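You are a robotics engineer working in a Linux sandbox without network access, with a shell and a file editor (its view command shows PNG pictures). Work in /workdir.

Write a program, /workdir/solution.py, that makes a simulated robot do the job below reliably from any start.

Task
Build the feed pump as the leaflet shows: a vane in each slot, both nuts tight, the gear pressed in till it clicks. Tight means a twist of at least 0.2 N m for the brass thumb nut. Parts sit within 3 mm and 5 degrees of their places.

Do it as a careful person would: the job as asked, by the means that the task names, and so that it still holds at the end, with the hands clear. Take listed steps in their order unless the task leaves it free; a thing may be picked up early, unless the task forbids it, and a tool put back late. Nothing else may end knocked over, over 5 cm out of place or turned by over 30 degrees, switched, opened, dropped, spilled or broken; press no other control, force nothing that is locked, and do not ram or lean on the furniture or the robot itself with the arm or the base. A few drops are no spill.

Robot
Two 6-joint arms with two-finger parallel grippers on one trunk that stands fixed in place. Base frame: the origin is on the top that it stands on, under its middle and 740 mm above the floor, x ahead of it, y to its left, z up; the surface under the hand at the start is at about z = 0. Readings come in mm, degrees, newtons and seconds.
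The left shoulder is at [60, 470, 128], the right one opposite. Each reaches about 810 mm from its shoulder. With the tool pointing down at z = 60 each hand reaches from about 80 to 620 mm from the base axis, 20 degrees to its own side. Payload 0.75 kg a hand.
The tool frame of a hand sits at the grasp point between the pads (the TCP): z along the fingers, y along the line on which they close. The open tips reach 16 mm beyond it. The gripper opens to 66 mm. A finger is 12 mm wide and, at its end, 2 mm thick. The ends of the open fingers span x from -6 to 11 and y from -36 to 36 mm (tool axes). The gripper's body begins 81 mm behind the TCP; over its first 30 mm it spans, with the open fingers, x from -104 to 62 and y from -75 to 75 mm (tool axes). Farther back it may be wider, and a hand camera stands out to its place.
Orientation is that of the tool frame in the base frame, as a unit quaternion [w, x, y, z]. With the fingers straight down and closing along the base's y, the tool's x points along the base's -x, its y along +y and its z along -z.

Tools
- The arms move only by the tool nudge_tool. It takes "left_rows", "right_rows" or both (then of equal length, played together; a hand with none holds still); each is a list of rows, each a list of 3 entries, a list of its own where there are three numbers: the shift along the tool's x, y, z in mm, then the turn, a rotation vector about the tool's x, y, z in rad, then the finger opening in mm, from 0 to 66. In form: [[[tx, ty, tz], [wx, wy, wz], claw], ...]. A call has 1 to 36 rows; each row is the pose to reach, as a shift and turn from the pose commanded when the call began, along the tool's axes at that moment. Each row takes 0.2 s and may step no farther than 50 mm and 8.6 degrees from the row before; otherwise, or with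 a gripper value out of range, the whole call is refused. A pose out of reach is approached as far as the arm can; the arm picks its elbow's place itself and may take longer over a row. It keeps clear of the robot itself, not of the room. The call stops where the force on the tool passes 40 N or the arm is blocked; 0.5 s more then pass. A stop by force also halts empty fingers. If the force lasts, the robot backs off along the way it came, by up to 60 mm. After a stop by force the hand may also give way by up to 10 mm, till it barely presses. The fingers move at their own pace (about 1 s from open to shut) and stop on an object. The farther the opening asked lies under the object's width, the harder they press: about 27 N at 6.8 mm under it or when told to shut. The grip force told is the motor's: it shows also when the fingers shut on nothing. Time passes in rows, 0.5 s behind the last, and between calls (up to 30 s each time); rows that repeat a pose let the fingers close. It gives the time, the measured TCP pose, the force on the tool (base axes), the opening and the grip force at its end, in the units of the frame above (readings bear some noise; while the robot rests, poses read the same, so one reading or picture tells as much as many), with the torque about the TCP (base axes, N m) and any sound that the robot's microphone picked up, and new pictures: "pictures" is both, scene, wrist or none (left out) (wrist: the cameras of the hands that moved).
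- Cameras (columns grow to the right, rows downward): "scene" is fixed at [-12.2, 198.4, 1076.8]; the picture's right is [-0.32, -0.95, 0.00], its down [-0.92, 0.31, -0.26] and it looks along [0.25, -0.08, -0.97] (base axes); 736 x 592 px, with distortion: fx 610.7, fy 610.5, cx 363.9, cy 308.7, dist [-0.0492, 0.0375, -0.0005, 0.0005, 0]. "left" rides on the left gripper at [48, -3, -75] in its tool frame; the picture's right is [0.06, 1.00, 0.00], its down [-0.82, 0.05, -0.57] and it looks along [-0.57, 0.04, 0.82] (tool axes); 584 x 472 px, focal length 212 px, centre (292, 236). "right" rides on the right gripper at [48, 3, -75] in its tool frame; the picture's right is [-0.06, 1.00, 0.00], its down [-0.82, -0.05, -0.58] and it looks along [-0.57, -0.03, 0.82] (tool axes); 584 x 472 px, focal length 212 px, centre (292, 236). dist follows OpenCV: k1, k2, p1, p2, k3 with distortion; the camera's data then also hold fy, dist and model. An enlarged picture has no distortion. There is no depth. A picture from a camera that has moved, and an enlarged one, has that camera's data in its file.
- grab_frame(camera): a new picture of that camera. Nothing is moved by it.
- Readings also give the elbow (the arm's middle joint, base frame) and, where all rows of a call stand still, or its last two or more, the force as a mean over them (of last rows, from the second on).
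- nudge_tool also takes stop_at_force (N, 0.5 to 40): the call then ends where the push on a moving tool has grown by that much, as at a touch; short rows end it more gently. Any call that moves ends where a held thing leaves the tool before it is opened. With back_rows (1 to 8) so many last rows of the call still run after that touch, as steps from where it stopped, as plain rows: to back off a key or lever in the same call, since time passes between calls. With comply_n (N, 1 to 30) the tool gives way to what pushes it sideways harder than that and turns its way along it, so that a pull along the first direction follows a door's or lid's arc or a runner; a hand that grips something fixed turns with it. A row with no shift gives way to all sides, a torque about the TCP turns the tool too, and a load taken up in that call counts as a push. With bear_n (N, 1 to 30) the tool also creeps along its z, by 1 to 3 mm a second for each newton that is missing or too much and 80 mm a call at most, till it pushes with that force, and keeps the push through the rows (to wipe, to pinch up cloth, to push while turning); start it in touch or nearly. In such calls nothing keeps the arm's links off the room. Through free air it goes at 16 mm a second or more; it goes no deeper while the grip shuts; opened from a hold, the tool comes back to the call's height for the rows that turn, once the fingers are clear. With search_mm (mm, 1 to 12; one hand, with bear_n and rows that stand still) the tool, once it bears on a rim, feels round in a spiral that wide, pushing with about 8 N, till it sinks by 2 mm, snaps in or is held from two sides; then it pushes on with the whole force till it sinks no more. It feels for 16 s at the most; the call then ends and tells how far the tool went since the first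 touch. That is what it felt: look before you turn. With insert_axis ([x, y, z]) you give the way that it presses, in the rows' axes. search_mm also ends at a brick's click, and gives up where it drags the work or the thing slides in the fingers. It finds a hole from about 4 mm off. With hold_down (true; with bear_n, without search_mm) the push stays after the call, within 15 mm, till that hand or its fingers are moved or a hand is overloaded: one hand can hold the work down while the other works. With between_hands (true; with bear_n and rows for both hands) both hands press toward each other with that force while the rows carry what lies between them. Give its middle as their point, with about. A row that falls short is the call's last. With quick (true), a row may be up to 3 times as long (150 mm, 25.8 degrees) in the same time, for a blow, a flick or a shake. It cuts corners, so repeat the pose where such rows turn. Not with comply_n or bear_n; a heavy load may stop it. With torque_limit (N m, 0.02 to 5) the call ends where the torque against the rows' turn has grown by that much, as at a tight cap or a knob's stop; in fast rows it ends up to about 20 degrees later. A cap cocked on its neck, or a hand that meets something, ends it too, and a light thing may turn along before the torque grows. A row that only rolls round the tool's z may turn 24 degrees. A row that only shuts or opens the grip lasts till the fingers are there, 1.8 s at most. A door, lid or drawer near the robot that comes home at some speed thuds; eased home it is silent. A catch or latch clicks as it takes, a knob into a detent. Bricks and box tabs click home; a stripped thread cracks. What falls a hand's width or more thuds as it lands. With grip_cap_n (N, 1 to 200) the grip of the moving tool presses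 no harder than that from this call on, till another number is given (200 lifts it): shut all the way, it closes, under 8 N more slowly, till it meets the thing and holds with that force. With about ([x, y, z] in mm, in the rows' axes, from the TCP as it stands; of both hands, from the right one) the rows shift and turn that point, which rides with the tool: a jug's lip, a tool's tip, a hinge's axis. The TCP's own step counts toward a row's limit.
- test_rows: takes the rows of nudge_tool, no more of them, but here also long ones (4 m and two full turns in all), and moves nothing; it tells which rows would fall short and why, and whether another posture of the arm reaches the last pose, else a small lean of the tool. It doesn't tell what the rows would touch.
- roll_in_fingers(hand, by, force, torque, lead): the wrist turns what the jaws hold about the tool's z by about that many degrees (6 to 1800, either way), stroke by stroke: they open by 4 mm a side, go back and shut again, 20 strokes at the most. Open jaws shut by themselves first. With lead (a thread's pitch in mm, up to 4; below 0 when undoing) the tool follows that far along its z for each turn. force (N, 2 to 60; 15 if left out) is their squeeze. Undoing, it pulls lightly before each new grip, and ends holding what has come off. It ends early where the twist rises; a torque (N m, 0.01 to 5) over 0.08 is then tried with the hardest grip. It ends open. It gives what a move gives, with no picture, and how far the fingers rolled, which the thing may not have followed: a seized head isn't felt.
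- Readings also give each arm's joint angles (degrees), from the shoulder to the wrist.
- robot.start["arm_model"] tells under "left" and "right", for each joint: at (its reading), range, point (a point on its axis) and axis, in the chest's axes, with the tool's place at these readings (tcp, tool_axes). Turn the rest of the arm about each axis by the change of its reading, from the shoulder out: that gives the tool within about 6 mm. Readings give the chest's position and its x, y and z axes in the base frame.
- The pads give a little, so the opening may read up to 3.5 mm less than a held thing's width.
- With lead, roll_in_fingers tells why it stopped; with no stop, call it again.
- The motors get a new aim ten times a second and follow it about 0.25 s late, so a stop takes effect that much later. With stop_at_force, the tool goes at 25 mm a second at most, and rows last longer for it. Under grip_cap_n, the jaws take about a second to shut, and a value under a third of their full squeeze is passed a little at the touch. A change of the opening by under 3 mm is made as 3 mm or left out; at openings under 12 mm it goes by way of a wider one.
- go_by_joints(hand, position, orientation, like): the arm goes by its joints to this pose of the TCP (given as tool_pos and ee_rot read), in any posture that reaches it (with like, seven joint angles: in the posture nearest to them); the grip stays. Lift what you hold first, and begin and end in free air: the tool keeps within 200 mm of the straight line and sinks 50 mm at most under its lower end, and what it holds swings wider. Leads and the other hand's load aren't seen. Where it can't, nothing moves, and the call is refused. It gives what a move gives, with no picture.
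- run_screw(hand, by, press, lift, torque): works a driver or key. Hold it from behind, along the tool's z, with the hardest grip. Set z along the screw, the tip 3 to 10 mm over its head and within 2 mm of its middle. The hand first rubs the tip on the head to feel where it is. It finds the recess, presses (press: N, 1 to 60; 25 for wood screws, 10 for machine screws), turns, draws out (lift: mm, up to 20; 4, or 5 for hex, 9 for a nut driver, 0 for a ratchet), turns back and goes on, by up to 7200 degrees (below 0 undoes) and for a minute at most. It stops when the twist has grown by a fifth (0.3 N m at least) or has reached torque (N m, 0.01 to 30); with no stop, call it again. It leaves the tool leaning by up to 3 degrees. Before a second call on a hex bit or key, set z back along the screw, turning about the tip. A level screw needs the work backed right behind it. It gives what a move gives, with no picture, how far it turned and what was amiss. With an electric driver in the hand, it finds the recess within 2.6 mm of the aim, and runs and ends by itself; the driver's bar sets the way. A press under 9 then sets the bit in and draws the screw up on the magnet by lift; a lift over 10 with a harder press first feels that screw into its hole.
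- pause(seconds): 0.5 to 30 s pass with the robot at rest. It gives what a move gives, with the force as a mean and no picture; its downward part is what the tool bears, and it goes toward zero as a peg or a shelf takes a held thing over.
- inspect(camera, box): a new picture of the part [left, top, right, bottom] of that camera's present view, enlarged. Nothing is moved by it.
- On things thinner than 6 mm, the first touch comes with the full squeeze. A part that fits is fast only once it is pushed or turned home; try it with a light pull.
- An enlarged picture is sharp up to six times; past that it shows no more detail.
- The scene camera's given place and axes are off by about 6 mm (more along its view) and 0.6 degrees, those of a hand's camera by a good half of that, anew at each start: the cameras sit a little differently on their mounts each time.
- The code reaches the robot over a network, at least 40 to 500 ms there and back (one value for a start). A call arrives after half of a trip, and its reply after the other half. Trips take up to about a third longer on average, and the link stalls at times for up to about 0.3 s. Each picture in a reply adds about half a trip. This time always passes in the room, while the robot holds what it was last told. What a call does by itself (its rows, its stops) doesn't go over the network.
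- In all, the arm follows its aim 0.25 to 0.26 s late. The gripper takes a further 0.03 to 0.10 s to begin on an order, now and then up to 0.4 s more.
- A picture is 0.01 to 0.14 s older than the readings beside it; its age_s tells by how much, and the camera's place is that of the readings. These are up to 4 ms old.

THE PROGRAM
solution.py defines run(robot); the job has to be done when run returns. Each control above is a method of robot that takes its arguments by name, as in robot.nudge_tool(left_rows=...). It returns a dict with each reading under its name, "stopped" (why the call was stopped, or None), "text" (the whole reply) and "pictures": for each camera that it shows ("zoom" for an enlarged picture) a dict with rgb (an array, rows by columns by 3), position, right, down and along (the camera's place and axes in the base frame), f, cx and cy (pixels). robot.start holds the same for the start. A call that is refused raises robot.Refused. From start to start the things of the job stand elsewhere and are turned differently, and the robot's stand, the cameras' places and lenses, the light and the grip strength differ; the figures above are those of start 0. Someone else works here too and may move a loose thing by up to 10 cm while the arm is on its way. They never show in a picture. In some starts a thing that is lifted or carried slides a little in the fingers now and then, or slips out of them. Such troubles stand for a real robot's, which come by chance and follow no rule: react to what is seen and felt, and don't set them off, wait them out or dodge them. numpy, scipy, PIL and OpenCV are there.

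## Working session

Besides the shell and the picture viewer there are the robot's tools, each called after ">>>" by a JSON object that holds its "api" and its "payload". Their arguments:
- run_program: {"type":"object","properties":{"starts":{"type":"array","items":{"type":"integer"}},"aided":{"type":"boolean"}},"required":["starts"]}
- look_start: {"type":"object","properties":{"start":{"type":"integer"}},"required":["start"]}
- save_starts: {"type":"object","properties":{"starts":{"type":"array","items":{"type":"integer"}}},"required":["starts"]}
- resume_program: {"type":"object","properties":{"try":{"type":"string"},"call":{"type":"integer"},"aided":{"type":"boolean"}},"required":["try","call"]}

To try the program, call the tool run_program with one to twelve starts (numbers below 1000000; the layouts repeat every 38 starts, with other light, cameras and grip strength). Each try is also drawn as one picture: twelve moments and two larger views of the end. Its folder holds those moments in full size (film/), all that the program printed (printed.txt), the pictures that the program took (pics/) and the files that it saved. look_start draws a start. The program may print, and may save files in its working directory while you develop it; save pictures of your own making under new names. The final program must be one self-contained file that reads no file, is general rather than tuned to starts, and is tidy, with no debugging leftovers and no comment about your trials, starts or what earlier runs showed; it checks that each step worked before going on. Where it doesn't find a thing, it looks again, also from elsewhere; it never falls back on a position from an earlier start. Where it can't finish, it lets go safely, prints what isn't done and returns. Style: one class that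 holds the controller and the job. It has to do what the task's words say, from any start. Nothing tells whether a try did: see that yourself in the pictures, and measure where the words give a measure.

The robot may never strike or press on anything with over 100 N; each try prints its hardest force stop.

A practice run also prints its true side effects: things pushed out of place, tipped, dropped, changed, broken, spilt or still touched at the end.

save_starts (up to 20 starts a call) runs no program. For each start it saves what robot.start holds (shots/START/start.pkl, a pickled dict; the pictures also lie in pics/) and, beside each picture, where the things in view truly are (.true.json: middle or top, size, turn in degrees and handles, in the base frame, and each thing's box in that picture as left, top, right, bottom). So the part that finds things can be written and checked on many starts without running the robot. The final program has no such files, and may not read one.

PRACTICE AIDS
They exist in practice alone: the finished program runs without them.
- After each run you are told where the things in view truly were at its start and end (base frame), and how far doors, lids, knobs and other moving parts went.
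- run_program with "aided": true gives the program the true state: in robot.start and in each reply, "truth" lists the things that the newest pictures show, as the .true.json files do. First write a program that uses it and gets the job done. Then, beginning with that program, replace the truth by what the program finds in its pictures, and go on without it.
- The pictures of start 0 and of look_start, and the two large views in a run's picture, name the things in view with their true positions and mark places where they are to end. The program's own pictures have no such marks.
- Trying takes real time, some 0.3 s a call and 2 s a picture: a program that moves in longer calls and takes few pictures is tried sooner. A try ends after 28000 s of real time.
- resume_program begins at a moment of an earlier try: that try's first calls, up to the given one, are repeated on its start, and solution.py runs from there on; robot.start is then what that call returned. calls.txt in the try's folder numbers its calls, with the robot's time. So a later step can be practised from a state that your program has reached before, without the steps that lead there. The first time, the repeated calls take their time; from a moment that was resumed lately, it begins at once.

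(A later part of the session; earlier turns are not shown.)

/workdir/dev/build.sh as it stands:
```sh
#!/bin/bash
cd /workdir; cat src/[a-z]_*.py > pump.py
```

```bash
cd /workdir && cat src/f_*.py
```

```text
    # ------------------------------------------------------------ handling

    def confirm(self, arm, thing):
        """Sights a thing, or gives it up for lost."""
        if not self.sight(arm, thing):
            self.unsettle(thing, 4, 8 * DEG)
            if not self.sight(arm, thing):
                self.forget(thing)
                raise Trouble(f'the {thing.kind} is not where it was')

    def look_at_block(self, arm, height, roll):
        """Takes the empty hand over the block; false if there is no room for that."""
        place = self.place_of(self.block)[:3, 3]
        around, distance = self.bearing(arm, place)
        for back in (0, 40, 80):
            T = self.polar_pose(arm, around, distance - back, height) @ upright(yaw=roll)
            if self.solve_loosely(arm, T) is not None and self.crowding(T, hand_points(OPEN)) < 1:
                self.travel(arm, T)
                return True
        return False

    def study_block(self, arm):
        """Views from several sides calibrate the arm where it is to build."""
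        if self.look_at_block(arm, 185, 0):
            self.confirm(arm, self.block)
        for roll in (-110, 0, 110):
            if self.look_at_block(arm, 128, roll * DEG):
                self.sight(arm, self.block)
        arm.knows_block = True

    def pick(self, thing, pick):
        """Takes a part. Till the fingers hold it, the grasp counts among those that failed."""
        arm = pick.arm

        def grasp(height=0):
            return backed_off(self.place_of(thing) @ inverse(pick.grip), height)

        top, tips = (points[:, 2] for points in (carry(self.place_of(thing), thing.form.corners),
                                                 carry(grasp(), TIP_CORNERS)))
        clear = top.max() + 9 - tips.min()
        self.unsettle(thing, 1.5, 3 * DEG)
        arm.failures.append(grasp())
        arm.opening = OPEN
        self.travel(arm, grasp(clear + 50))
        self.confirm(arm, thing)
        arm.opening = pick.opening
        self.glide(arm, grasp(clear), 12)
        self.confirm(arm, thing)
        self.settle(arm, grasp(clear), within=(1, 3, 1.5 * DEG))
        if self.lag(arm, grasp(clear)) < 5 and self.lower(arm, grasp(), 7, 2.5):
            self.settle(arm, grasp(), within=(.8, 1, 1.2 * DEG), tries=4, free=False)
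        # Fingers that are to go right down to the table and stop a little early have most likely met it.
        lag = self.lag(arm, grasp())
        table = lag if tips.min() < 2 and 2 < lag < 7.5 else 0
        if np.linalg.norm(self.miss(arm, grasp(table), TIP)[0][:3]) < 3.5:
            self.set_fingers(arm, 0)
        if abs(self.width(arm) - pick.width + .8) > 2.2:
            self.forget(thing)
            self.set_fingers(arm, pick.opening)
            raise Trouble(f'the fingers did not get hold of the {thing.kind}')
        # The jaws square the part up; only its place along their faces stays as it was.
        offset = difference(pick.grip, inverse(self.tool(arm)) @ raised(self.place_of(thing), table))
        arm.held, arm.held_width = thing, self.width(arm)
        arm.grip = arm.grasped = displaced(pick.grip, offset * (1, 0, 1, 0, 1, 0))
        self.sight_held(arm, GRASP_ERRORS, [0])
        arm.grasped = arm.grip
        arm.failures.pop()
        self.glide(arm, backed_off(self.tool(arm), 20), 8)

    def let_go(self, arm, margin):
        self.play(arm, [self.aim_for(arm, arm.joints)] * 2)
        arm.held = None
        self.set_fingers(arm, self.width(arm) + margin)

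    def withdraw(self, arm):
        """Takes the hand up, and opens it there if it is empty."""
        stations = self.above(arm, arm.joints)
        if stations:
            self.drive(arm, stations, 15)
        if arm.held is None and arm.opening < OPEN:
            self.set_fingers(arm, OPEN)

    def set_down(self, arm, place):
        """Lowers the held part onto the table at this pose; it will be looked for again there."""
        thing = arm.held

        def goal(height):
            points = carry(place, thing.form.corners)
            tips = carry(place @ inverse(arm.grip), TIP_CORNERS)
            return raised(place, height + max(-points[:, 2].min(), -2 - tips[:, 2].min())) @ inverse(arm.grip)

        self.travel(arm, goal(35))
        self.sight_held(arm)
        self.lower(arm, goal(10), 10, 2)
        self.settle(arm, goal(10), arm.grip[:3, 3], (3, 3, 1 * DEG), 2, False)
        self.lower(arm, goal(-8), 4, 0)
        self.let_go(arm, 12)
        thing.moves += 1
        self.forget(thing, place[:3, 3])
        self.withdraw(arm)

    def set_aside(self, arm):
        """Frees a hand that cannot go on with its part."""
        self.costs, T, thing = {}, self.tool(arm), arm.held
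        pick = Record(arm=arm, grip=arm.grip, lean=np.arctan2(-T[2, 0], -T[2, 2]), width=arm.held_width)
        if (T @ arm.grip)[2, 2] > .8:
            pick.lean = upright_lean(arm.grip)
        options = [(cost + rank, place) for rank, spot in enumerate(self.free_spots(thing, arm, thing.form.size + 45))
                   for cost, place in self.set_downs(thing, pick, 0, spot)[:1]]
        if not options:
            raise LookupError(f'there is no place to put the {thing.kind} down')
        self.set_down(arm, min(options, key=lambda option: option[0])[1])

    def dip(self, arm, entry):
        """Lines the held part up over the pose at which it enters, and lowers it a little way in.

        The shoulder alone does that where its arc is steep enough; the other joints then stay put.
        """
        foot, joints = arm.grip[:3, 3], self.solve(arm, entry, arm.joints)
        if joints is None:
            raise Trouble('the seat is out of reach')
        T, jacobian = self.true_chain(arm, joints)
        rate = (lever(T[:3, :3] @ foot) @ jacobian)[:3, 1]
        swing, slope, hover = np.eye(6)[1] / rate[2], rate[:2] / rate[2], raised(entry, 4)
        if np.hypot(*slope) > .25:
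            swing, slope = None, (0, 0)
        else:
            hover = self.true_chain(arm, joints + 4 * swing)[0]
        self.settle(arm, hover, foot, (.4, 2, .7 * DEG), free=False, slope=slope)
        return self.lower(arm, raised(entry, -6), 7, 1.8, swing)

    def leeway(self, anchor, seat):
        """The shift from a seat to the middle of the room round it: a slot is longer where the liner is far."""
        if anchor is self.block:
            return np.zeros(3)
        outward = np.r_[seat[:2, 3], 0] / SLOT_RADIUS
        return outward * SLOT_PLAY * min(1, 1 + upright(yaw=self.state[anchor.slot[3]])[0, :3] @ outward)

    def insert(self, arm, anchor, seat):
        """Lowers the held part into its seat, given on the anchor. Where it meets something it tries afresh."""
        thing, handling = arm.held, HANDLING[arm.held.kind]

        def goal(height, shift=0):
            place = pose(self.leeway(anchor, seat) * (height >= handling.entry)) @ raised(seat, height)
            return self.place_of(anchor) @ place @ inverse(arm.grip) @ pose((shift, 0, 0))

        views = [goal(handling.entry + 40) @ pose((0, y, 0)) for y in ((-90, 90) if thing.form.size > 50 else (0,))]
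        self.travel(arm, min(views, key=lambda T: self.crowding(T, self.outline(arm)) + 1000 * (
            self.solve_loosely(arm, T) is None) + self.bearing(arm, T[:3, 3])[1] / 100))
        self.confirm(arm, self.block)
        for shift in (0, 0, .9, -.9, 0, 1.8, -1.8):
            self.glide(arm, goal(handling.entry + 13), 15)
            self.sight_held(arm)
            self.sight(arm, anchor)
            self.glide(arm, goal(handling.entry + 5, shift), 6, free=False)
            self.sight(arm, anchor)
            low = self.release_height(thing.kind, arm.grip)
            if self.dip(arm, goal(handling.entry, shift)) and self.lower(arm, goal(low), 14, 2.5):
                self.let_go(arm, handling.release)
                return
            self.glide(arm, raised(self.tool(arm), 8), 5, free=False)
            self.unsettle(anchor, .5, 1 * DEG)
        arm.failures.append(goal(low))
        raise Trouble(f'the {thing.kind} does not go in')

    def is_seated(self, arm, thing, score=.45):
        """Whether a part shows in its seat; that is all it needs, unless it is a nut or the gear."""
        if thing.kind == 'vane':
            T = self.place_of(thing)
            view = self.photograph(arm, surroundings(thing.form, T, 25))
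            top = carry(T, level_grid((0, 0), (4, 1), thing.form.top, 1))
            seated = sample(red_parts(view).astype(np.uint8), project(view, top)[0]).mean() > .6
        else:
            seated = self.sight(arm, thing, score)
        thing.fast = seated and thing.kind not in ('nut', 'gear')
        return seated

    def check_seated(self, arm, thing):
        """Looks whether a part is in its seat, if need be from other sides."""
        self.withdraw(arm)
        for roll in (None, 0, 80 * DEG, -80 * DEG):
            if roll is None or self.look_at_block(arm, 135, roll):
                self.sight(arm, self.block)
                if self.is_seated(arm, thing):
                    return
        self.forget(thing)
        raise Trouble(f'the {thing.kind} is not in its seat')

    # ------------------------------------------------------------ the job

    def fitted(self, kind):
        return [thing for thing in self.things if thing.kind == kind and thing.base is not None]

    def seats(self, kind):
        """The empty places for a part, each as the thing to aim by and the pose on that."""
        handling, anchor = HANDLING[kind], self.block
        places = [upright(x, 0, handling.seat) for x in
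                  {'rotor': [BORE_X], 'gear': [BORE_X], 'nut': [-STUD_X, STUD_X]}.get(kind, [0])]
        if kind == 'vane':
            anchor, = self.fitted('rotor')
            places = [upright(yaw=yaw) @ upright(SLOT_RADIUS, 0, 20) for yaw in QUARTERS]
        taken = [(inverse(self.place_of(anchor)) @ self.place_of(thing))[:2, 3] for thing in self.fitted(kind)]
        return [(anchor, place @ upright(yaw=yaw)) for place in places for yaw in handling.headings
                if all(np.linalg.norm(place[:2, 3] - other) > 10 for other in taken)]

    def enter_seat(self, thing, anchor, seat):
        """Notes a part as lying in this seat."""
        seat = inverse(self.place_of(self.block)) @ self.place_of(anchor) @ seat
        thing.base, thing.form, thing.found, thing.turned = self.block, SHAPES[thing.kind], True, 0
        self.put(thing, raised(seat, HANDLING[thing.kind].landing), .5, (3 if thing.kind == 'rotor' else .7) * DEG)

    def search_seats(self, thing):
        """Looks whether a part that was lost over the block has dropped into a seat."""
        last_seen, tried = thing.last_seen, []
        arm = min(self.arms, key=lambda arm: self.bearing(arm, last_seen)[1])
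        if self.steps_left()[0][2] == thing.kind and self.look_at_block(arm, 135, 0):
            self.confirm(arm, self.block)
            for anchor, seat in self.seats(thing.kind):
                if not any(np.allclose(seat[:3, 3], place) for place in tried):
                    tried.append(seat[:3, 3])
                    self.enter_seat(thing, anchor, seat)
                    if self.is_seated(arm, thing, .6):
                        return
                    self.forget(thing, last_seen)

    def ready(self):
        """Empties and lifts both hands, and makes sure of the block."""
        for arm in self.arms:
            self.withdraw(arm)
            if arm.held is not None:
                self.set_aside(arm)
        if not self.block.found:
            self.search(self.block)

    def fit_part(self, kind):
        """Makes the next move with a part of this kind: into its seat, or to where it can be taken better."""
        alike = next(kinds for kinds in LOOKALIKES if kind in kinds)
        for thing in self.missing():
            if not thing.found and (thing.kind in alike or thing.last_seen is not None):
                self.search(thing)
        loose = [thing for thing in self.standing() if thing.kind == kind and thing.base is None]
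        if not loose:
            return
        plan, thing = self.plan(loose, self.seats(kind))
        arm, self.snapped = plan.pick.arm, False
        if plan.spot is None and not arm.knows_block:
            self.study_block(arm)
        self.pick(thing, plan.pick)
        if plan.spot is not None:
            self.set_down(arm, plan.spot)
            return
        self.insert(arm, plan.anchor, plan.seat)
        self.enter_seat(thing, plan.anchor, plan.seat)
        self.check_seated(arm, thing)

    def best_approach(self, cost):
        """The arm and the heading of its tool with the least cost."""
        self.costs = {}
        arm, yaw = min(((arm, yaw) for arm in self.arms for yaw in ALL_ROUND), key=lambda way: cost(*way))
        if not arm.knows_block:
            self.study_block(arm)
        return arm, yaw

    def wring(self, arm):
        """Turns on in small steps with the hardest grip, and comes back; gives the greatest twist."""
        twists = [self.twist(arm, 0, 0)]
        while len(twists) < 10 and twists[-1] < .32:
            twists.append(self.twist(arm, 0, 4 * DEG))
        self.twist(arm, 36, -4 * DEG * (len(twists) - 1))
        return max(twists)

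    def stroke(self, arm, nut):
        """Half a turn with a grip that slips once the nut is home, late ones in small steps; true if it resists."""
        step, turn, resists = STROKE / (1 if nut.turned < 9.5 * STROKE else 9), 0, False
        while turn < STROKE - DEG and not resists:
            turn, nut.turned = turn + step, nut.turned + step
            resists = self.twist(arm, 22.5, step) > .095
        if self.width(arm) < 23.7:
            raise Trouble('the fingers lost the nut')
        self.twist(arm, 36, -turn)
        return resists

    def run_down(self, arm, nut, grasp):
        """Turns a nut stroke by stroke and wrings it whenever it resists; true if it is tight.

        Where the pads slip, the reading stays under the peak of the twist and each wring gains a little more.
        """
        twists = []
        for _ in range(24):
            self.settle(arm, grasp, (0, 0, TIP[2]), (.8, 1.5, 1.5 * DEG), 4, False)
            if self.stroke(arm, nut) or nut.turned > 14 * STROKE:
                self.settle(arm, grasp, (0, 0, TIP[2]), (.8, 1.5, 1.5 * DEG), 4, False)
                twists.append(self.wring(arm))
                if max(twists) > .3 or sum(twist > .19 for twist in twists) > 4:
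                    return True
            if nut.turned > 22 * STROKE:
                self.forget(nut)
                raise Trouble('the nut does not take the thread')
        return False

    def tighten(self, nut):
        arm, yaw = self.best_approach(lambda arm, yaw: self.turning_cost(arm, nut, yaw))
        self.travel(arm, raised(self.nut_grasp(nut, yaw), 38))
        self.confirm(arm, self.block)
        self.sight(arm, nut)
        grasp, arm.opening, tight = self.nut_grasp(nut, yaw), 38, False
        self.glide(arm, raised(grasp, 22), 8)
        self.settle(arm, raised(grasp, 22), within=(1, 3, 1 * DEG))
        try:
            tight = self.lower(arm, grasp, 7, 2.5) and self.run_down(arm, nut, grasp)
        finally:
            height, doubt = (0, .2) if tight else (HANDLING['nut'].landing / 2, 3)
            self.put(nut, upright(*self.state[nut.slot[:2]], HANDLING['nut'].seat + height), .5, DEG, doubt)
            self.unsettle(self.block, 1, 1 * DEG)
            self.set_fingers(arm, 38)
            arm.failures += [grasp] * (not tight)
        self.check_seated(arm, nut)
        nut.fast = tight

    def press_in(self, gear):
        """Pushes the gear down with the shut fingers, harder and harder till it clicks."""
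        def goal(yaw, height=0):
            return tool_down(carry(self.place_of(gear), (0, 0, gear.form.top + height)), yaw) @ pose(-TIP)

        if not self.snapped:
            arm, yaw = self.best_approach(lambda arm, yaw: self.pose_cost(arm, goal(yaw), 0, gear, 30, 1.3))
            self.travel(arm, goal(yaw, 25))
            self.confirm(arm, self.block)
            self.set_fingers(arm, 0)
            self.glide(arm, goal(yaw, 6), 8)
            self.settle(arm, goal(yaw, 6), within=(1, 2, 1.5 * DEG))
            self.lower(arm, goal(yaw, -6), 6, 0)
            for force in range(10, 35, 4):
                if self.snapped or not self.drive(arm, [arm.joints - force * self.give(arm)[0]], 5, free=False):
                    break
            self.check_seated(arm, gear)
        gear.fast = self.snapped

    def steps_left(self):
        """What remains of the leaflet, in its order: the name of each step, what does it, and to what."""
        steps = []
        for kind in HANDLING:
            fitted, fasten = self.fitted(kind), {'nut': self.tighten, 'gear': self.press_in}.get(kind)
            steps += [(f'fasten the {kind}', fasten, thing) for thing in fitted if fasten and not thing.fast]
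            steps += [(f'fit a {kind}', self.fit_part, kind)] * (KIT.count(kind) - len(fitted))
        return steps

    def attempt(self, step, *details):
        """Does a step; false if something went wrong that another attempt may mend."""
        try:
            step(*details)
        except (Trouble, self.robot.Refused) as trouble:
            print(f'Setback: {trouble}')
            for arm in self.arms:
                arm.in_step = False
            return False
        return True

    def work(self):
        tries = Counter()
        while steps := self.steps_left():
            name, step, part = steps[0]
            tries[name, len(steps)] += 1
            if tries[name, len(steps)] > ATTEMPTS:
                raise LookupError('it went wrong too often')
            if self.attempt(self.ready):
                self.attempt(step, part)

    def finish(self):
        """Leaves the hands empty and clear of the work."""
        for arm in self.arms:
            self.withdraw(arm)
            if arm.held is not None:
                self.set_aside(arm)
        for arm in self.arms:
            self.park(arm)

    def build(self):
        self.note(self.reply)
        try:
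            self.survey()
            self.work()
            print('The pump is built.')
        except LookupError as failure:
            print(f'Giving up, as {failure}. Not done: ' + ', '.join(step[0] for step in self.steps_left()))
        any(self.attempt(self.finish) for _ in range(4))


def run(robot):
    PumpBuilder(robot).build()
```

```bash
cd /workdir && cat dev/dbg.py dev/exp_drop.py dev/exp_res.py; ls runs/045_start198 | head -50; cat runs/045_start198/printed.txt | cut -c1-220 | head -150
```

```text
import sys,os,pickle,time,numpy as np,cv2,traceback
sys.path.insert(0,'/workdir')
import pump
from pump import *
np.set_printoptions(suppress=True,linewidth=220,precision=2)
KIND={'feed pump block':'block','bronze wear plate':'plate','pump liner':'liner','pump cover':'cover','pump rotor':'rotor','pump vane':'vane','brass thumb nut':'nut','drive gear':'gear'}
LOG=[None]; NFIT=[0]; FITS=[]; T0=time.time()
def log(*a):
    if LOG[0] is None: LOG[0]=open('log.txt','w')
    print(*a,file=LOG[0]); LOG[0].flush()
def d6(v): return np.r_[v[:3],v[3:]/DEG]
def fname(kind,form): return kind+('' if form is SHAPES[kind] else '@' if form.askew else '~%d'%[f is form for f in FALLEN[kind]].index(True))
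def allforms(): return [f for k in SHAPES for f in [SHAPES[k]]+FALLEN.get(k,[])]
_fit=pump.best_fit
def fit_hook(view,form,starts,spread,*a,**k):
    f=_fit(view,form,starts,spread,*a,**k); FITS.append((view,form,starts,f)); return f
pump.best_fit=fit_hook
def draw(view,fits,tag,form=None):
    im=view.rgb.copy(); c=cv2.morphologyEx(view.free,cv2.MORPH_GRADIENT,np.ones((2,2),np.uint8))>0; im[c]=(0,128,255)
    for f in fits:
        if f.seen:
            P=carry(f.pose,visible_edges(form or f.form,f.pose,view.camera[:3,3])[:,:3]); P=P[in_sight(view,P)]
            for p in project(view,P)[0]: cv2.circle(im,(int(p[0]*16),int(p[1]*16)),14,(0,255,0),-1,cv2.LINE_AA,4)
    NFIT[0]+=1; cv2.imwrite(f'f{NFIT[0]:03d}_{tag}.jpg',im[...,::-1],[1,85]); return f'#{NFIT[0]}'
def flush_fits(tag):
    if not FITS: return ''
    view,form,start,f=max(FITS,key=lambda x:x[3].score*x[3].seen**.5); sc='/'.join(f'{x[3].score:.2f}' for x in FITS); FITS.clear()
    return f'{draw(view,[f],tag,form)} score {sc} seen {f.seen:.2f}'
class Link:
    def __init__(s,robot): s._r=robot; s.n=0; s.start=robot.start; s.Refused=robot.Refused; s.truth=robot.start.get('truth')
    def __getattr__(s,k):
        f=getattr(s._r,k)
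        def g(**kw):
            s.n+=1; r=f(**kw)
            if r.get('truth'): s.truth=r['truth']
            if r.get('stopped'): log('   STOP',s.n,k,r['stopped'])
            for l in r.get('text','').split('\n'):
                if 'heard' in l: log('   HEARD',s.n,k,l)
            return r
        return g
class Debug(PumpBuilder):
    def __init__(s,robot):
        super().__init__(Link(robot))
    def say(s,*a): log(f'[{s.robot.n} t{s.reply["t"]:.0f} r{time.time()-T0:.0f}]',*a)
    def calibrate_camera(s,arm):
        ok=super().calibrate_camera(arm); s.say('mount',arm.hand,ok,d6(difference(CAMERA_MOUNTS[arm.hand],arm.mount))); return ok
    def absorb(s,arm,thing,fit):
        s.inn=d6(difference(s.place_of(thing),fit.pose)); return super().absorb(arm,thing,fit)
    def twist(s,arm,opening,angle):
        r=super().twist(arm,opening,angle)
        if angle>=0: s.say('   twist',opening,round(angle/DEG),r,'w',s.width(arm),'g',s.reply[arm.hand+'_grasp_force'])
        return r
    def dip(s,arm,entry):
        r=super().dip(arm,entry); T=s.tool(arm); d=carry(T,arm.grip[:3,3])-carry(entry,arm.grip[:3,3]); u=np.array([T[0,0],T[1,0]]); u/=np.linalg.norm(u)
        s.say('DIP',arm.held.kind,bool(r),np.array([d[:2]@u,d[0]*u[1]-d[1]*u[0],d[2]]),'r',round(s.bearing(arm,T[:3,3])[1]),arm.hand[0],'out',round(float(np.cos(s.bearing(arm,T[:3,3])[0]-heading(T))),2)); return r
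    def measure(s,arm,thing,*a,**k):
        FITS.clear(); s.inn=None; ok=super().measure(arm,thing,*a,**k); x=s.state[thing.slot]
        s.say('sight',arm.hand[0],fname(thing.kind,thing.form),bool(ok),flush_fits(thing.kind),'inn',s.inn,'at',np.r_[x[:3],x[3]/DEG].round(1)); return ok
    def sight_held(s,arm,*a,**k):
        FITS.clear(); g=arm.grip; fs=[]; fit0=pump.fit_shape
        def hook(view,form,start,*a,**k):
            f=fit0(view,form,start,*a,**k); fs.append((view,f)); return f
        pump.fit_shape=hook
        try: super().sight_held(arm,*a,**k)
        finally: pump.fit_shape=fit0
        view,f=min(fs,key=lambda x:np.abs(x[1].pose-s.tool(arm)@arm.grip).max())
        s.say('held',arm.held.kind,arm.grip is not g,draw(view,[f],'held',arm.held.form),'score','/'.join(f'{x[1].score:.2f}' for x in fs),'ref' if a else '','change',d6(difference(g,arm.grip)),'w',s.width(arm))
    def settle(s,arm,target,point=TIP,*a,**k):
        n=s.robot.n; e0=d6(s.miss(arm,target,point)[0]); ok=super().settle(arm,target,point,*a,**k)
        s.say('settle',ok,s.robot.n-n,e0[:3],'->',d6(s.miss(arm,target,point)[0])); return ok
    def find_parts(s,arm,view,forms,known):
        r=super().find_parts(arm,view,forms,known); FITS.clear()
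        if forms: s.say('finds',arm.hand[0],draw(view,r,'scan'),[f'{fname(f.kind,f.form)} {f.score:.2f} a{f.around:.2f}' for f in r])
        return r
    def identify(s,arm,find,*a):
        FITS.clear(); seen=s.tool(arm)@arm.mount@find.local; spread=s.unknown_spread(arm); r=super().identify(arm,find,*a); fs=[x[3] for x in FITS]; b=max(fs,key=likelihood)
        if s.robot.truth is not None: s.keep('id',FITS[0][0],seen=seen,spread=spread,kind=find.kind,form=[f is find.form for f in allforms()].index(True),fallen_too=a[0],result=r and fname(r.kind,r.form))
        s.say('  ident',find.kind,'->',r and fname(r.kind,r.form),draw(FITS[0][0],[b],'id'),[f'{fname(f.kind,f.form)} {f.score:.2f}/{f.weakest:.2f}' for f in sorted(fs,key=likelihood)[::-1][:3]],f'seen {b.seen:.2f}',b.pose[:3,3].round()); FITS.clear(); return r
    def keep(s,tag,v,**k):
        pickle.dump(dict(png=cv2.imencode('.png',v.rgb)[1],f=v.f,centre=v.centre,camera=v.camera,free=np.packbits(v.free),truth=s.robot.truth,**k),open(f'{tag}_{s.robot.n:04d}.pkl','wb'))
    def scan_askew(s,arm,thing):
        t0=time.time(); FITS.clear(); n=s.robot.n; super().scan_askew(arm,thing); fs=sorted([x[3] for x in FITS if hasattr(x[3],'kind')],key=likelihood)[::-1]
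        s.keep('askew',FITS[-1][0],kind=thing.kind,last=thing.last_seen,solids=[(t.kind,[f is t.form for f in allforms()+[t.form]].index(True),s.place_of(t)) for t in s.standing() if t is not thing])
        s.say('ASKEW',thing.kind,thing.found,draw(FITS[-1][0],fs[:2],'askew'),[f'{fname(f.kind,f.form)} {f.score:.2f}/{f.weakest:.2f}/{f.seen:.2f} {f.pose[:3,3].round()} {np.arccos(f.pose[2,2])/DEG:.0f}' for f in fs[:3]],f'{time.time()-t0:.0f}s'); FITS.clear()
    def enter(s,arm,fit):
        n=len(s.missing()); s.inn=None; r=super().enter(arm,fit); s.say('  enter',fit.kind,r,'new' if len(s.missing())<n else 'old',s.inn); return r
    def chart(s):
        super().chart(); im=np.full(MAP.shape,255,np.uint8); im[s.room.clutter<0]=150; im[s.room.tall<0]=(200,80,80)
        for t in s.standing(): im[gap_to(t.form,s.place_of(t),MAP+(0,0,s.place_of(t)[2,3]+t.form.top-2))<1]=(0,0,200)
        cv2.imwrite('map.png',np.rot90(im[::-1],1)[:, :][::1])
    def plan(s,things,seats):
        t0=time.time(); p,t=super().plan(things,seats); k=p.pick
        s.say('PLAN',fname(t.kind,t.form),k.arm.hand,f'cost {p.cost:.1f} pick {k.cost:.1f} lean {k.lean/DEG:.0f} open {k.opening:.0f}','from',s.place_of(t)[:3,3].round(),'direct' if p.spot is None else ('spot',p.spot[:3,3].round(),p.spot[2,2].round(2)),f'{time.time()-t0:.1f}s'); return p,t
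    def play(s,arm,aims,**k):
        rec=dict(n=s.robot.n,hand=arm.hand,q0=arm.joints.copy(),aim0=arm.aim.copy(),aims=np.array(aims),held=arm.held and arm.held.kind,goal=getattr(s,'goal',None),free=getattr(s,'free',None),drift=arm.drift.copy(),t0=s.reply['t']); s.goal=None
        try: return super().play(arm,aims,**k)
        finally:
            rec.update(q1=arm.joints.copy(),f=s.reply[arm.hand+'_ft_force'],tq=s.reply[arm.hand+'_wrist_torque'],stop=s.reply['stopped'],t1=s.reply['t'],pos=s.reply[arm.hand+'_tool_pos'])
            with open('plays.pkl','ab') as f: pickle.dump(rec,f)
    def drive(s,arm,stations,*a,**k):
        s.goal=np.array(stations[-1]); s.free=k.get('free',True); return super().drive(arm,stations,*a,**k)
    def lower(s,arm,target,force,within,swing=None):
        n=s.robot.n; g=s.lag(arm,target); r=super().lower(arm,target,force,within,swing)
        s.say('   lower',bool(r),s.robot.n-n,f'{g:.1f} ->',d6(s.miss(arm,target,TIP)[0])[:3].round(1),s.reply[arm.hand+'_ft_force'],'swing' if swing is not None else ''); return r
    def set_fingers(s,arm,opening,**k):
        r=super().set_fingers(arm,opening,**k)
        if opening==0: s.say('closed',s.width(arm))
        return r
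    def is_seated(s,arm,thing,*a):
        r=super().is_seated(arm,thing,*a); s.say('seated',thing.kind,r); return r
    def attempt(s,step,*d):
        if step.__name__=='ready': s.count=getattr(s,'count',0)+1; s.checkpoint(f'{s.count:02d}')
        elif step.__name__!='travel': s.say('STEP',step.__name__,*[x for x in d if isinstance(x,str)])
        if time.time()-T0>getattr(s,'limit',3000) and step.__name__=='ready': raise LookupError('the practice time is over')
        def wrapped_step(*d):
            try: return step(*d)
            except Exception as e: s.say('TROUBLE',repr(e)); raise
        return super().attempt(wrapped_step,*d)
    def survey(s):
        super().survey(); n=layout_of(s); s.say('RESULT layout',n,s.compare(n))
    def checkpoint(s,name):
        d={k:v for k,v in s.__dict__.items() if k!='robot'}; d['reply']={k:v for k,v in s.reply.items() if k!='pictures'}
        idx=[[f is t.form for f in allforms()+[t.form]].index(True) for t in s.things]
        pickle.dump((s.robot.n,NFIT[0],idx,d),open(f'cp_{name}.pkl','wb')); s.say('CHECKPOINT',name)
    def restore(s,path):
        s.robot.n,NFIT[0],idx,d=pickle.load(open(path,'rb')); s.__dict__.update(d)
        for t,i in zip(s.things,idx): t.form=(allforms()+[t.form])[i]
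        for a in s.arms: a.__dict__.setdefault('failures',[])
    @classmethod
    def resumed(c,robot,path):
        s=c.__new__(c); s.robot=Link(robot); s.restore(path); return s
    def get(s,kind,i=0): return [t for t in s.things if t.kind==kind][i]
    def snap(s,arm,tag,points=None):
        v=s.photograph(arm,points); cv2.imwrite(f's_{tag}.jpg',v.rgb[...,::-1],[1,90])
    def true_things(s,*kinds):
        s.robot.grab_frame(camera='scene')
        for t in s.robot.truth or []:
            if KIND.get(t['name']) in kinds: s.say('   TRUE',KIND[t['name']],t['centre'],t['yaw'],'tilt',t['tilt'],t['foot_top_z'])
    def compare(s,layout):
        import json,glob
        truth={}
        for f in glob.glob(f'/workdir/shots/{layout}/pics/*.true.json'):
            for t in json.load(open(f))['things']:
                if t['name'] in KIND: truth[t['name'],tuple(t['centre'])]=t
        out=[]; errs=[]
        for t in truth.values():
            c=[(np.linalg.norm(s.state[x.slot[:2]]-t['centre'][:2]),i) for i,x in enumerate(s.things) if x.kind==KIND[t['name']] and x.found]
            d,i=min(c) if c else (999,0)
            if d>25: out.append(f"MISS {KIND[t['name']]} {t['centre']} {d:.0f}"); continue
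            x=s.things[i]; errs.append(d); dy=wrapped(s.state[x.slot[3]]-t['yaw']*DEG,x.form.period) if x.form.period else 0
            if (abs(dy)>8*DEG and t['tilt']<10) or (x.form is not SHAPES[x.kind])!=(t['tilt']>10): out.append(f"POSE {x.kind} {t['centre']} {dy/DEG:.0f} tilt {t['tilt']}")
        return f'err {np.mean(errs):.1f} {np.max(errs):.1f} '+'; '.join(out)
def layout_of(b):
    import json,glob
    best=[]
    for n in range(38):
        tr=[t for f in glob.glob(f'/workdir/shots/{n}/pics/*.true.json') for t in json.load(open(f))['things'] if t['name'] in KIND]
        best.append((sum(min([np.linalg.norm(b.state[x.slot[:2]]-t['centre'][:2]) for t in tr if KIND[t['name']]==x.kind]+[80]) for x in b.standing()),n))
    return min(best)[1]
import sys; sys.path.insert(0,'/workdir/dev')
from dbg import *
class Dropper(Debug):
    """Practice only: lets carried parts fall, to exercise the recovery."""
    limit=2700
    def __init__(s,robot):
        super().__init__(robot)
        s.rng=np.random.default_rng(int(abs(robot.start['left_tool_pos'][0]*1000+robot.start['pictures']['left']['f']*1e4)))
        s.drops={}; s.drop_in=s.drop_at=None
    def pick(s,thing,pick):
        s.drop_in=s.drop_at=None
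        super().pick(thing,pick)
        if s.drops.get(thing.kind,0)<(2 if thing.kind=='nut' else 1) and s.rng.random()<{'vane':.2,'nut':.6,'gear':.8,'rotor':.5}.get(thing.kind,.25):
            if s.rng.random()<.5: s.drop_in=int(s.rng.integers(4,13))
            else: s.drop_at=s.rng.uniform(10,90)
    def play(s,arm,aims,**k):
        if arm.held is not None and s.drop_at is not None:
            near=[np.linalg.norm((s.true_chain(arm,a)[0]@arm.grip)[:2,3]-s.place_of(s.block)[:2,3])<s.drop_at for a in aims]
            if any(near): s.drop_in,s.drop_at=near.index(True)+1,None
        if arm.held is not None and s.drop_in is not None:
            if s.drop_in<len(aims):
                n,s.drop_in=s.drop_in,None; s.drops[arm.held.kind]=s.drops.get(arm.held.kind,0)+1
                if n: super().play(arm,aims[:n],**k)
                s.say('DROP',arm.held.kind,(s.tool(arm)@arm.grip)[:3,3].round(),carry(inverse(s.place_of(s.block)),(s.tool(arm)@arm.grip)[:3,3]).round())
                w=s.width(arm)
                s.robot.nudge_tool(**{arm.hand+'_rows':[[[0,0,0],[0,0,0],min(66,w+5)]]*2})
                return super().play(arm,[arm.aim]*5,**k)
            s.drop_in-=len(aims)
        return super().play(arm,aims,**k)
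def run(robot):
    b=Dropper(robot)
    try: b.build()
    except Exception: log(traceback.format_exc()); raise
    b.say('END')
import sys; sys.path.insert(0,'/workdir/dev')
from dbg import *
import glob
def find(robot):
    for f in sorted(glob.glob('/workdir/runs/04[3-9]_*/cp_*.pkl')+glob.glob('/workdir/runs/0[5-9]*/cp_*.pkl')):
        d=pickle.load(open(f,'rb'))[3]
        if abs(d['reply']['t']-robot.start['t'])<3 and all(np.abs(np.subtract(d['reply'][k],robot.start[k])).max()<1.5 for k in('left_tool_pos','right_tool_pos')): return f
def run(robot):
    f=find(robot); print(f)
    b=Debug.resumed(robot,f); b.limit=700
    for t in b.things: t.form.__dict__.setdefault('askew',False)
    for a in b.arms: a.in_step=False
    try: b.work(); print('built')
    except LookupError as e: print('gave up',e)
    except Exception: log(traceback.format_exc()); raise
    b.attempt(b.finish); b.say('END')
askew_0651.pkl
calls.txt
cp_17.pkl
cp_18.pkl
f203_cover.jpg
f204_block.jpg
f205_nut.jpg
f206_block.jpg
f207_scan.jpg
f208_id.jpg
f209_id.jpg
f210_block.jpg
f211_scan.jpg
f212_id.jpg
f213_id.jpg
f214_id.jpg
f215_id.jpg
f216_id.jpg
f217_block.jpg
f218_scan.jpg
f219_id.jpg
f220_block.jpg
f221_scan.jpg
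f222_id.jpg
f223_scan.jpg
f224_id.jpg
f225_id.jpg
f226_id.jpg
f227_id.jpg
f228_id.jpg
f229_scan.jpg
f230_scan.jpg
f231_scan.jpg
f232_id.jpg
f233_scan.jpg
f234_id.jpg
f235_id.jpg
f236_scan.jpg
f237_scan.jpg
f238_id.jpg
f239_id.jpg
f240_id.jpg
f241_scan.jpg
f242_id.jpg
f243_scan.jpg
f244_scan.jpg
f245_scan.jpg
f246_id.jpg
f247_scan.jpg
f248_scan.jpg
/workdir/runs/043_start198/cp_16.pkl
gave up the practice time is over
```

```bash
cd /workdir && cut -c1-230 runs/045_start198/log.txt | grep -v -E "settle|lower" | head -120
```

```text
[550 t1068 r643] CHECKPOINT 17
[551 t1070 r644] STEP fit_part nut
[554 t1073 r646] sight r cover True #203 score 0.70 seen 0.68 inn [ 0.03  0.18  0.18  0.5  -0.38 -0.07] at [ 0.  -0.6 57.   0.1]
[554 t1073 r646] sight r block True #204 score 0.61 seen 0.64 inn [ 0.13 -0.2   0.06 -0.02 -0.   -0.25] at [317.4 -41.3  -0.2 -91.1]
[555 t1073 r647] sight r nut False #205 score 0.13 seen 1.00 inn None at [-37.   -0.   74.3   0. ]
[555 t1073 r647] seated nut False
[557 t1078 r650] sight r block True #206 score 0.71 seen 0.57 inn [ 0.67 -0.31 -1.18 -0.22 -0.33 -0.03] at [317.4 -41.3  -0.2 -91.1]
[557 t1078 r650] finds r #207 ['nut~1 0.54 a0.63', 'nut 0.45 a0.54']
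[558 t1078 r652]   ident nut -> None #208 ['rotor~1 0.15/0.03', 'rotor~2 0.15/0.10', 'rotor~0 0.14/0.08'] seen 0.71 [ 363. -220.   22.]
[559 t1078 r653]   ident nut -> None #209 ['rotor~0 0.48/0.10', 'nut~0 0.30/0.15', 'nut 0.26/0.22'] seen 1.00 [415.  49.   4.]
[563 t1093 r659] sight l block True #210 score 0.76 seen 0.63 inn [-0.13  0.05 -1.65  0.13  0.1  -0.07] at [317.4 -41.3  -0.2 -91.1]
[563 t1093 r660] finds l #211 ['nut~0 0.67 a0.37', 'nut~0 0.67 a0.45', 'nut~1 0.63 a0.54', 'nut~0 0.53 a0.41', 'nut~0 0.51 a0.62']
[564 t1093 r662]   ident nut -> None #212 ['nut~0 0.60/0.08', 'nut~1 0.19/0.13', 'rotor~0 0.18/0.05'] seen 1.00 [538.  45.  -6.]
[565 t1093 r664]   ident nut -> None #213 ['nut~0 0.64/0.12', 'nut~1 0.26/0.24', 'gear~0 0.23/0.20'] seen 1.00 [ 514. -101.    0.]
[566 t1093 r665]   ident nut -> None #214 ['rotor~0 0.49/0.16', 'nut~1 0.39/0.26', 'gear~1 0.23/0.13'] seen 1.00 [400.  81.   9.]
[567 t1093 r667]   ident nut -> None #215 ['nut~0 0.62/0.13', 'gear~1 0.23/0.12', 'nut 0.22/0.10'] seen 1.00 [528. -30.  -5.]
[568 t1093 r668]   ident nut -> None #216 ['gear~1 0.67/0.07', 'nut~1 0.51/0.12', 'nut~0 0.49/0.30'] seen 1.00 [ 308. -148.   59.]
[571 t1110 r673] sight r block True #217 score 0.79 seen 0.68 inn [ 0.17  0.36 -1.5  -0.02 -0.05  0.01] at [317.4 -41.2  -0.2 -91.1]
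[571 t1110 r674] finds r #218 ['nut~1 0.49 a0.46']
[572 t1110 r676]   ident nut -> None #219 ['rotor~1 0.55/0.19', 'gear~1 0.50/0.08', 'nut~2 0.18/0.12'] seen 1.00 [ 366. -164.   24.]
[575 t1122 r681] sight l block True #220 score 0.70 seen 0.71 inn [-0.18 -2.77 -2.99  0.22  0.36 -0.14] at [317.6 -41.2  -0.2 -91.1]
[575 t1122 r682] finds l #221 ['nut~0 0.45 a0.55']
[576 t1122 r683]   ident nut -> None #222 ['gear~0 0.50/0.05', 'nut~1 0.23/0.20', 'nut~0 0.22/0.17'] seen 1.00 [421.  69.   4.]
[578 t1128 r686] finds l #223 ['nut~1 0.67 a0.67', 'nut~0 0.48 a0.50', 'nut~0 0.47 a0.57', 'nut~1 0.43 a0.55', 'nut~0 0.43 a0.56']
[579 t1128 r687]   ident nut -> None #224 ['nut~1 0.67/0.01', 'rotor~1 0.23/0.11', 'rotor~0 0.21/0.15'] seen 1.00 [584.  72. -19.]
[580 t1128 r689]   ident nut -> None #225 ['nut~1 0.58/0.27', 'rotor~1 0.41/0.11', 'rotor~0 0.30/0.25'] seen 1.00 [566.  78.  -8.]
[581 t1128 r690]   ident nut -> None #226 ['gear~0 0.50/0.06', 'nut~1 0.22/0.16', 'nut~0 0.20/0.18'] seen 1.00 [421.  69.   4.]
[582 t1128 r692]   ident nut -> None #227 ['gear~0 0.54/0.18', 'nut~1 0.28/0.23', 'nut~0 0.22/0.19'] seen 1.00 [403.  85.  12.]
[583 t1128 r693]   ident nut -> None #228 ['nut~1 0.28/0.20', 'gear~0 0.24/0.10', 'nut~0 0.23/0.19'] seen 1.00 [411.  87.  15.]
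[586 t1144 r698] finds r #229 []
[589 t1157 r704] finds l #230 []
[592 t1168 r709] finds r #231 ['nut~0 0.69 a0.51']
[593 t1168 r711]   ident nut -> None #232 ['nut~0 0.61/0.20', 'rotor~0 0.39/0.21', 'nut~1 0.20/0.19'] seen 1.00 [410.  -3.  23.]
[595 t1173 r714] finds r #233 ['nut~1 0.72 a0.53', 'nut~1 0.71 a0.56']
[596 t1173 r715]   ident nut -> None #234 ['rotor~1 0.66/0.17', 'gear~1 0.64/0.12', 'nut~1 0.59/0.19'] seen 1.00 [ 314. -199.    8.]
[597 t1173 r717]   ident nut -> None #235 ['gear~1 0.67/0.09', 'rotor~1 0.66/0.18', 'nut~1 0.39/0.19'] seen 1.00 [ 312. -296.   51.]
[600 t1186 r721] finds l #236 []
[603 t1196 r726] finds r #237 ['nut~1 0.59 a0.84', 'nut~1 0.46 a0.70', 'nut~1 0.45 a0.39']
[604 t1196 r728]   ident nut -> None #238 ['rotor~0 0.20/0.03', 'gear~0 0.18/0.05', 'nut~1 0.18/0.03'] seen 0.67 [ 57. -27.   2.]
[605 t1196 r729]   ident nut -> None #239 ['gear~1 0.46/0.42', 'rotor~1 0.43/0.39', 'nut~1 0.26/0.25'] seen 1.00 [ 265. -209.   34.]
[606 t1196 r730]   ident nut -> None #240 ['nut~1 0.22/0.13', 'rotor~1 0.20/0.07', 'rotor~0 0.20/0.16'] seen 1.00 [-42. -22.  13.]
[609 t1211 r736] finds l #241 ['nut~1 0.47 a0.68']
[610 t1211 r737]   ident nut -> None #242 ['gear~1 0.31/0.10', 'nut~1 0.27/0.05', 'rotor~1 0.25/0.02'] seen 0.87 [22.  7. 18.]
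[613 t1223 r742] finds r #243 []
[616 t1235 r748] finds l #244 []
[619 t1245 r753] finds r #245 ['nut~1 0.54 a0.49']
[620 t1245 r755]   ident nut -> None #246 ['rotor~1 0.53/0.04', 'gear~1 0.27/0.13', 'nut~1 0.26/0.05'] seen 1.00 [ 669. -348.   29.]
[623 t1256 r758] finds l #247 []
[625 t1259 r761] finds l #248 []
[628 t1267 r765] finds r #249 ['nut~1 0.66 a0.59', 'nut~1 0.64 a0.41']
[629 t1267 r767]   ident nut -> None #250 ['rotor~1 0.62/0.15', 'gear~1 0.45/0.07', 'nut~1 0.27/0.16'] seen 1.00 [ 267. -301.    6.]
[630 t1267 r768]   ident nut -> None #251 ['rotor~1 0.38/0.11', 'nut~1 0.35/0.13', 'nut 0.22/0.15'] seen 1.00 [ 524. -329.   16.]
[632 t1274 r771] finds r #252 ['nut~1 0.71 a0.37', 'nut~1 0.65 a0.53', 'nut~1 0.61 a0.41']
[633 t1274 r773]   ident nut -> None #253 ['gear~1 0.67/0.01', 'rotor~1 0.65/0.00', 'nut~1 0.30/0.06'] seen 1.00 [ 313. -274.   54.]
[634 t1274 r775]   ident nut -> None #254 ['gear~1 0.67/0.07', 'rotor~1 0.60/0.16', 'nut~1 0.56/0.18'] seen 1.00 [ 313. -312.   53.]
[635 t1274 r776]   ident nut -> None #255 ['nut~1 0.23/0.17', 'gear~2 0.17/0.11', 'nut 0.17/0.10'] seen 1.00 [ 360. -321.   18.]
[638 t1285 r780] finds l #256 ['nut 0.42 a0.75']
[639 t1285 r781]   ident nut -> None #257 ['rotor~1 0.37/0.29', 'nut~0 0.30/0.22', 'gear 0.23/0.14'] seen 0.43 [565. 117.  20.]
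[641 t1290 r783] finds l #258 ['nut~0 0.49 a0.37']
[642 t1290 r785]   ident nut -> None #259 ['gear~0 0.63/0.06', 'nut~0 0.26/0.23', 'rotor~0 0.21/0.13'] seen 1.00 [472. 602. -19.]
[644 t1295 r788] finds l #260 ['nut~1 0.49 a0.51']
[645 t1295 r789]   ident nut -> None #261 ['nut~1 0.21/0.11', 'gear~1 0.20/0.14', 'rotor~1 0.19/0.05'] seen 0.94 [158. 528.  11.]
[647 t1301 r792] finds l #262 []
[650 t1310 r796] sight r cover True #263 score 0.81 seen 0.77 inn [ 0.06 -0.02  1.19  0.36  0.59 -0.12] at [-0.  -0.7 57.   0.1]
[650 t1310 r796] sight r block True #264 score 0.74 seen 0.57 inn [-0.1   0.3  -1.16 -0.34  0.47  0.17] at [317.7 -41.2  -0.2 -91.1]
[651 t1310 r808] ASKEW nut True #265 ['nut~1 0.77/0.68/1.00 [318. -11.  81.] 69', 'nut~1 0.76/0.67/1.00 [318. -11.  81.] 69', 'nut~0 0.76/0.66/1.00 [318. -11.  80.] 69'] 13s
[651 t1310 r816] PLAN nut@ right cost 8.0 pick 3.5 lean 38 open 42 from [318. -11.  81.] ('spot', array([162., -44.,   0.]), np.float64(1.0)) 8.3s
[653 t1334 r825] sight r nut@ True #266 score 0.68 seen 1.00 inn [0. 0. 0. 0. 0. 0.] at [319.2 -16.6  68.1  -0. ]
[655 t1337 r827] sight r nut@ True #267 score 0.68 seen 1.00 inn [0. 0. 0. 0. 0. 0.] at [319.5 -16.6  67.9   0. ]
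[662 t1350 r833] closed 24.8
[663 t1350 r834] held nut True #268 score 0.89 ref change [-0.61  0.01  0.41 -0.08 -0.05 -0.1 ] w 24.8
[666 t1358 r839] held nut True #269 score 0.86/0.87/0.86/0.85/0.83/0.39  change [-0.11  0.02  0.03 -0.06 -0.61 -0.08] w 24.8
[676 t1377 r849] CHECKPOINT 18
[676 t1377 r849] STEP finish
[678 t1384 r852] END
```

```bash
cd /workdir && bash dev/build.sh && python dev/names.py pump dbg | grep -v -E "top|unused local"; awk 'length>120' pump.py | wc -l; cp pump.py solution.py; cp -r src src_046
```

```text
0
```

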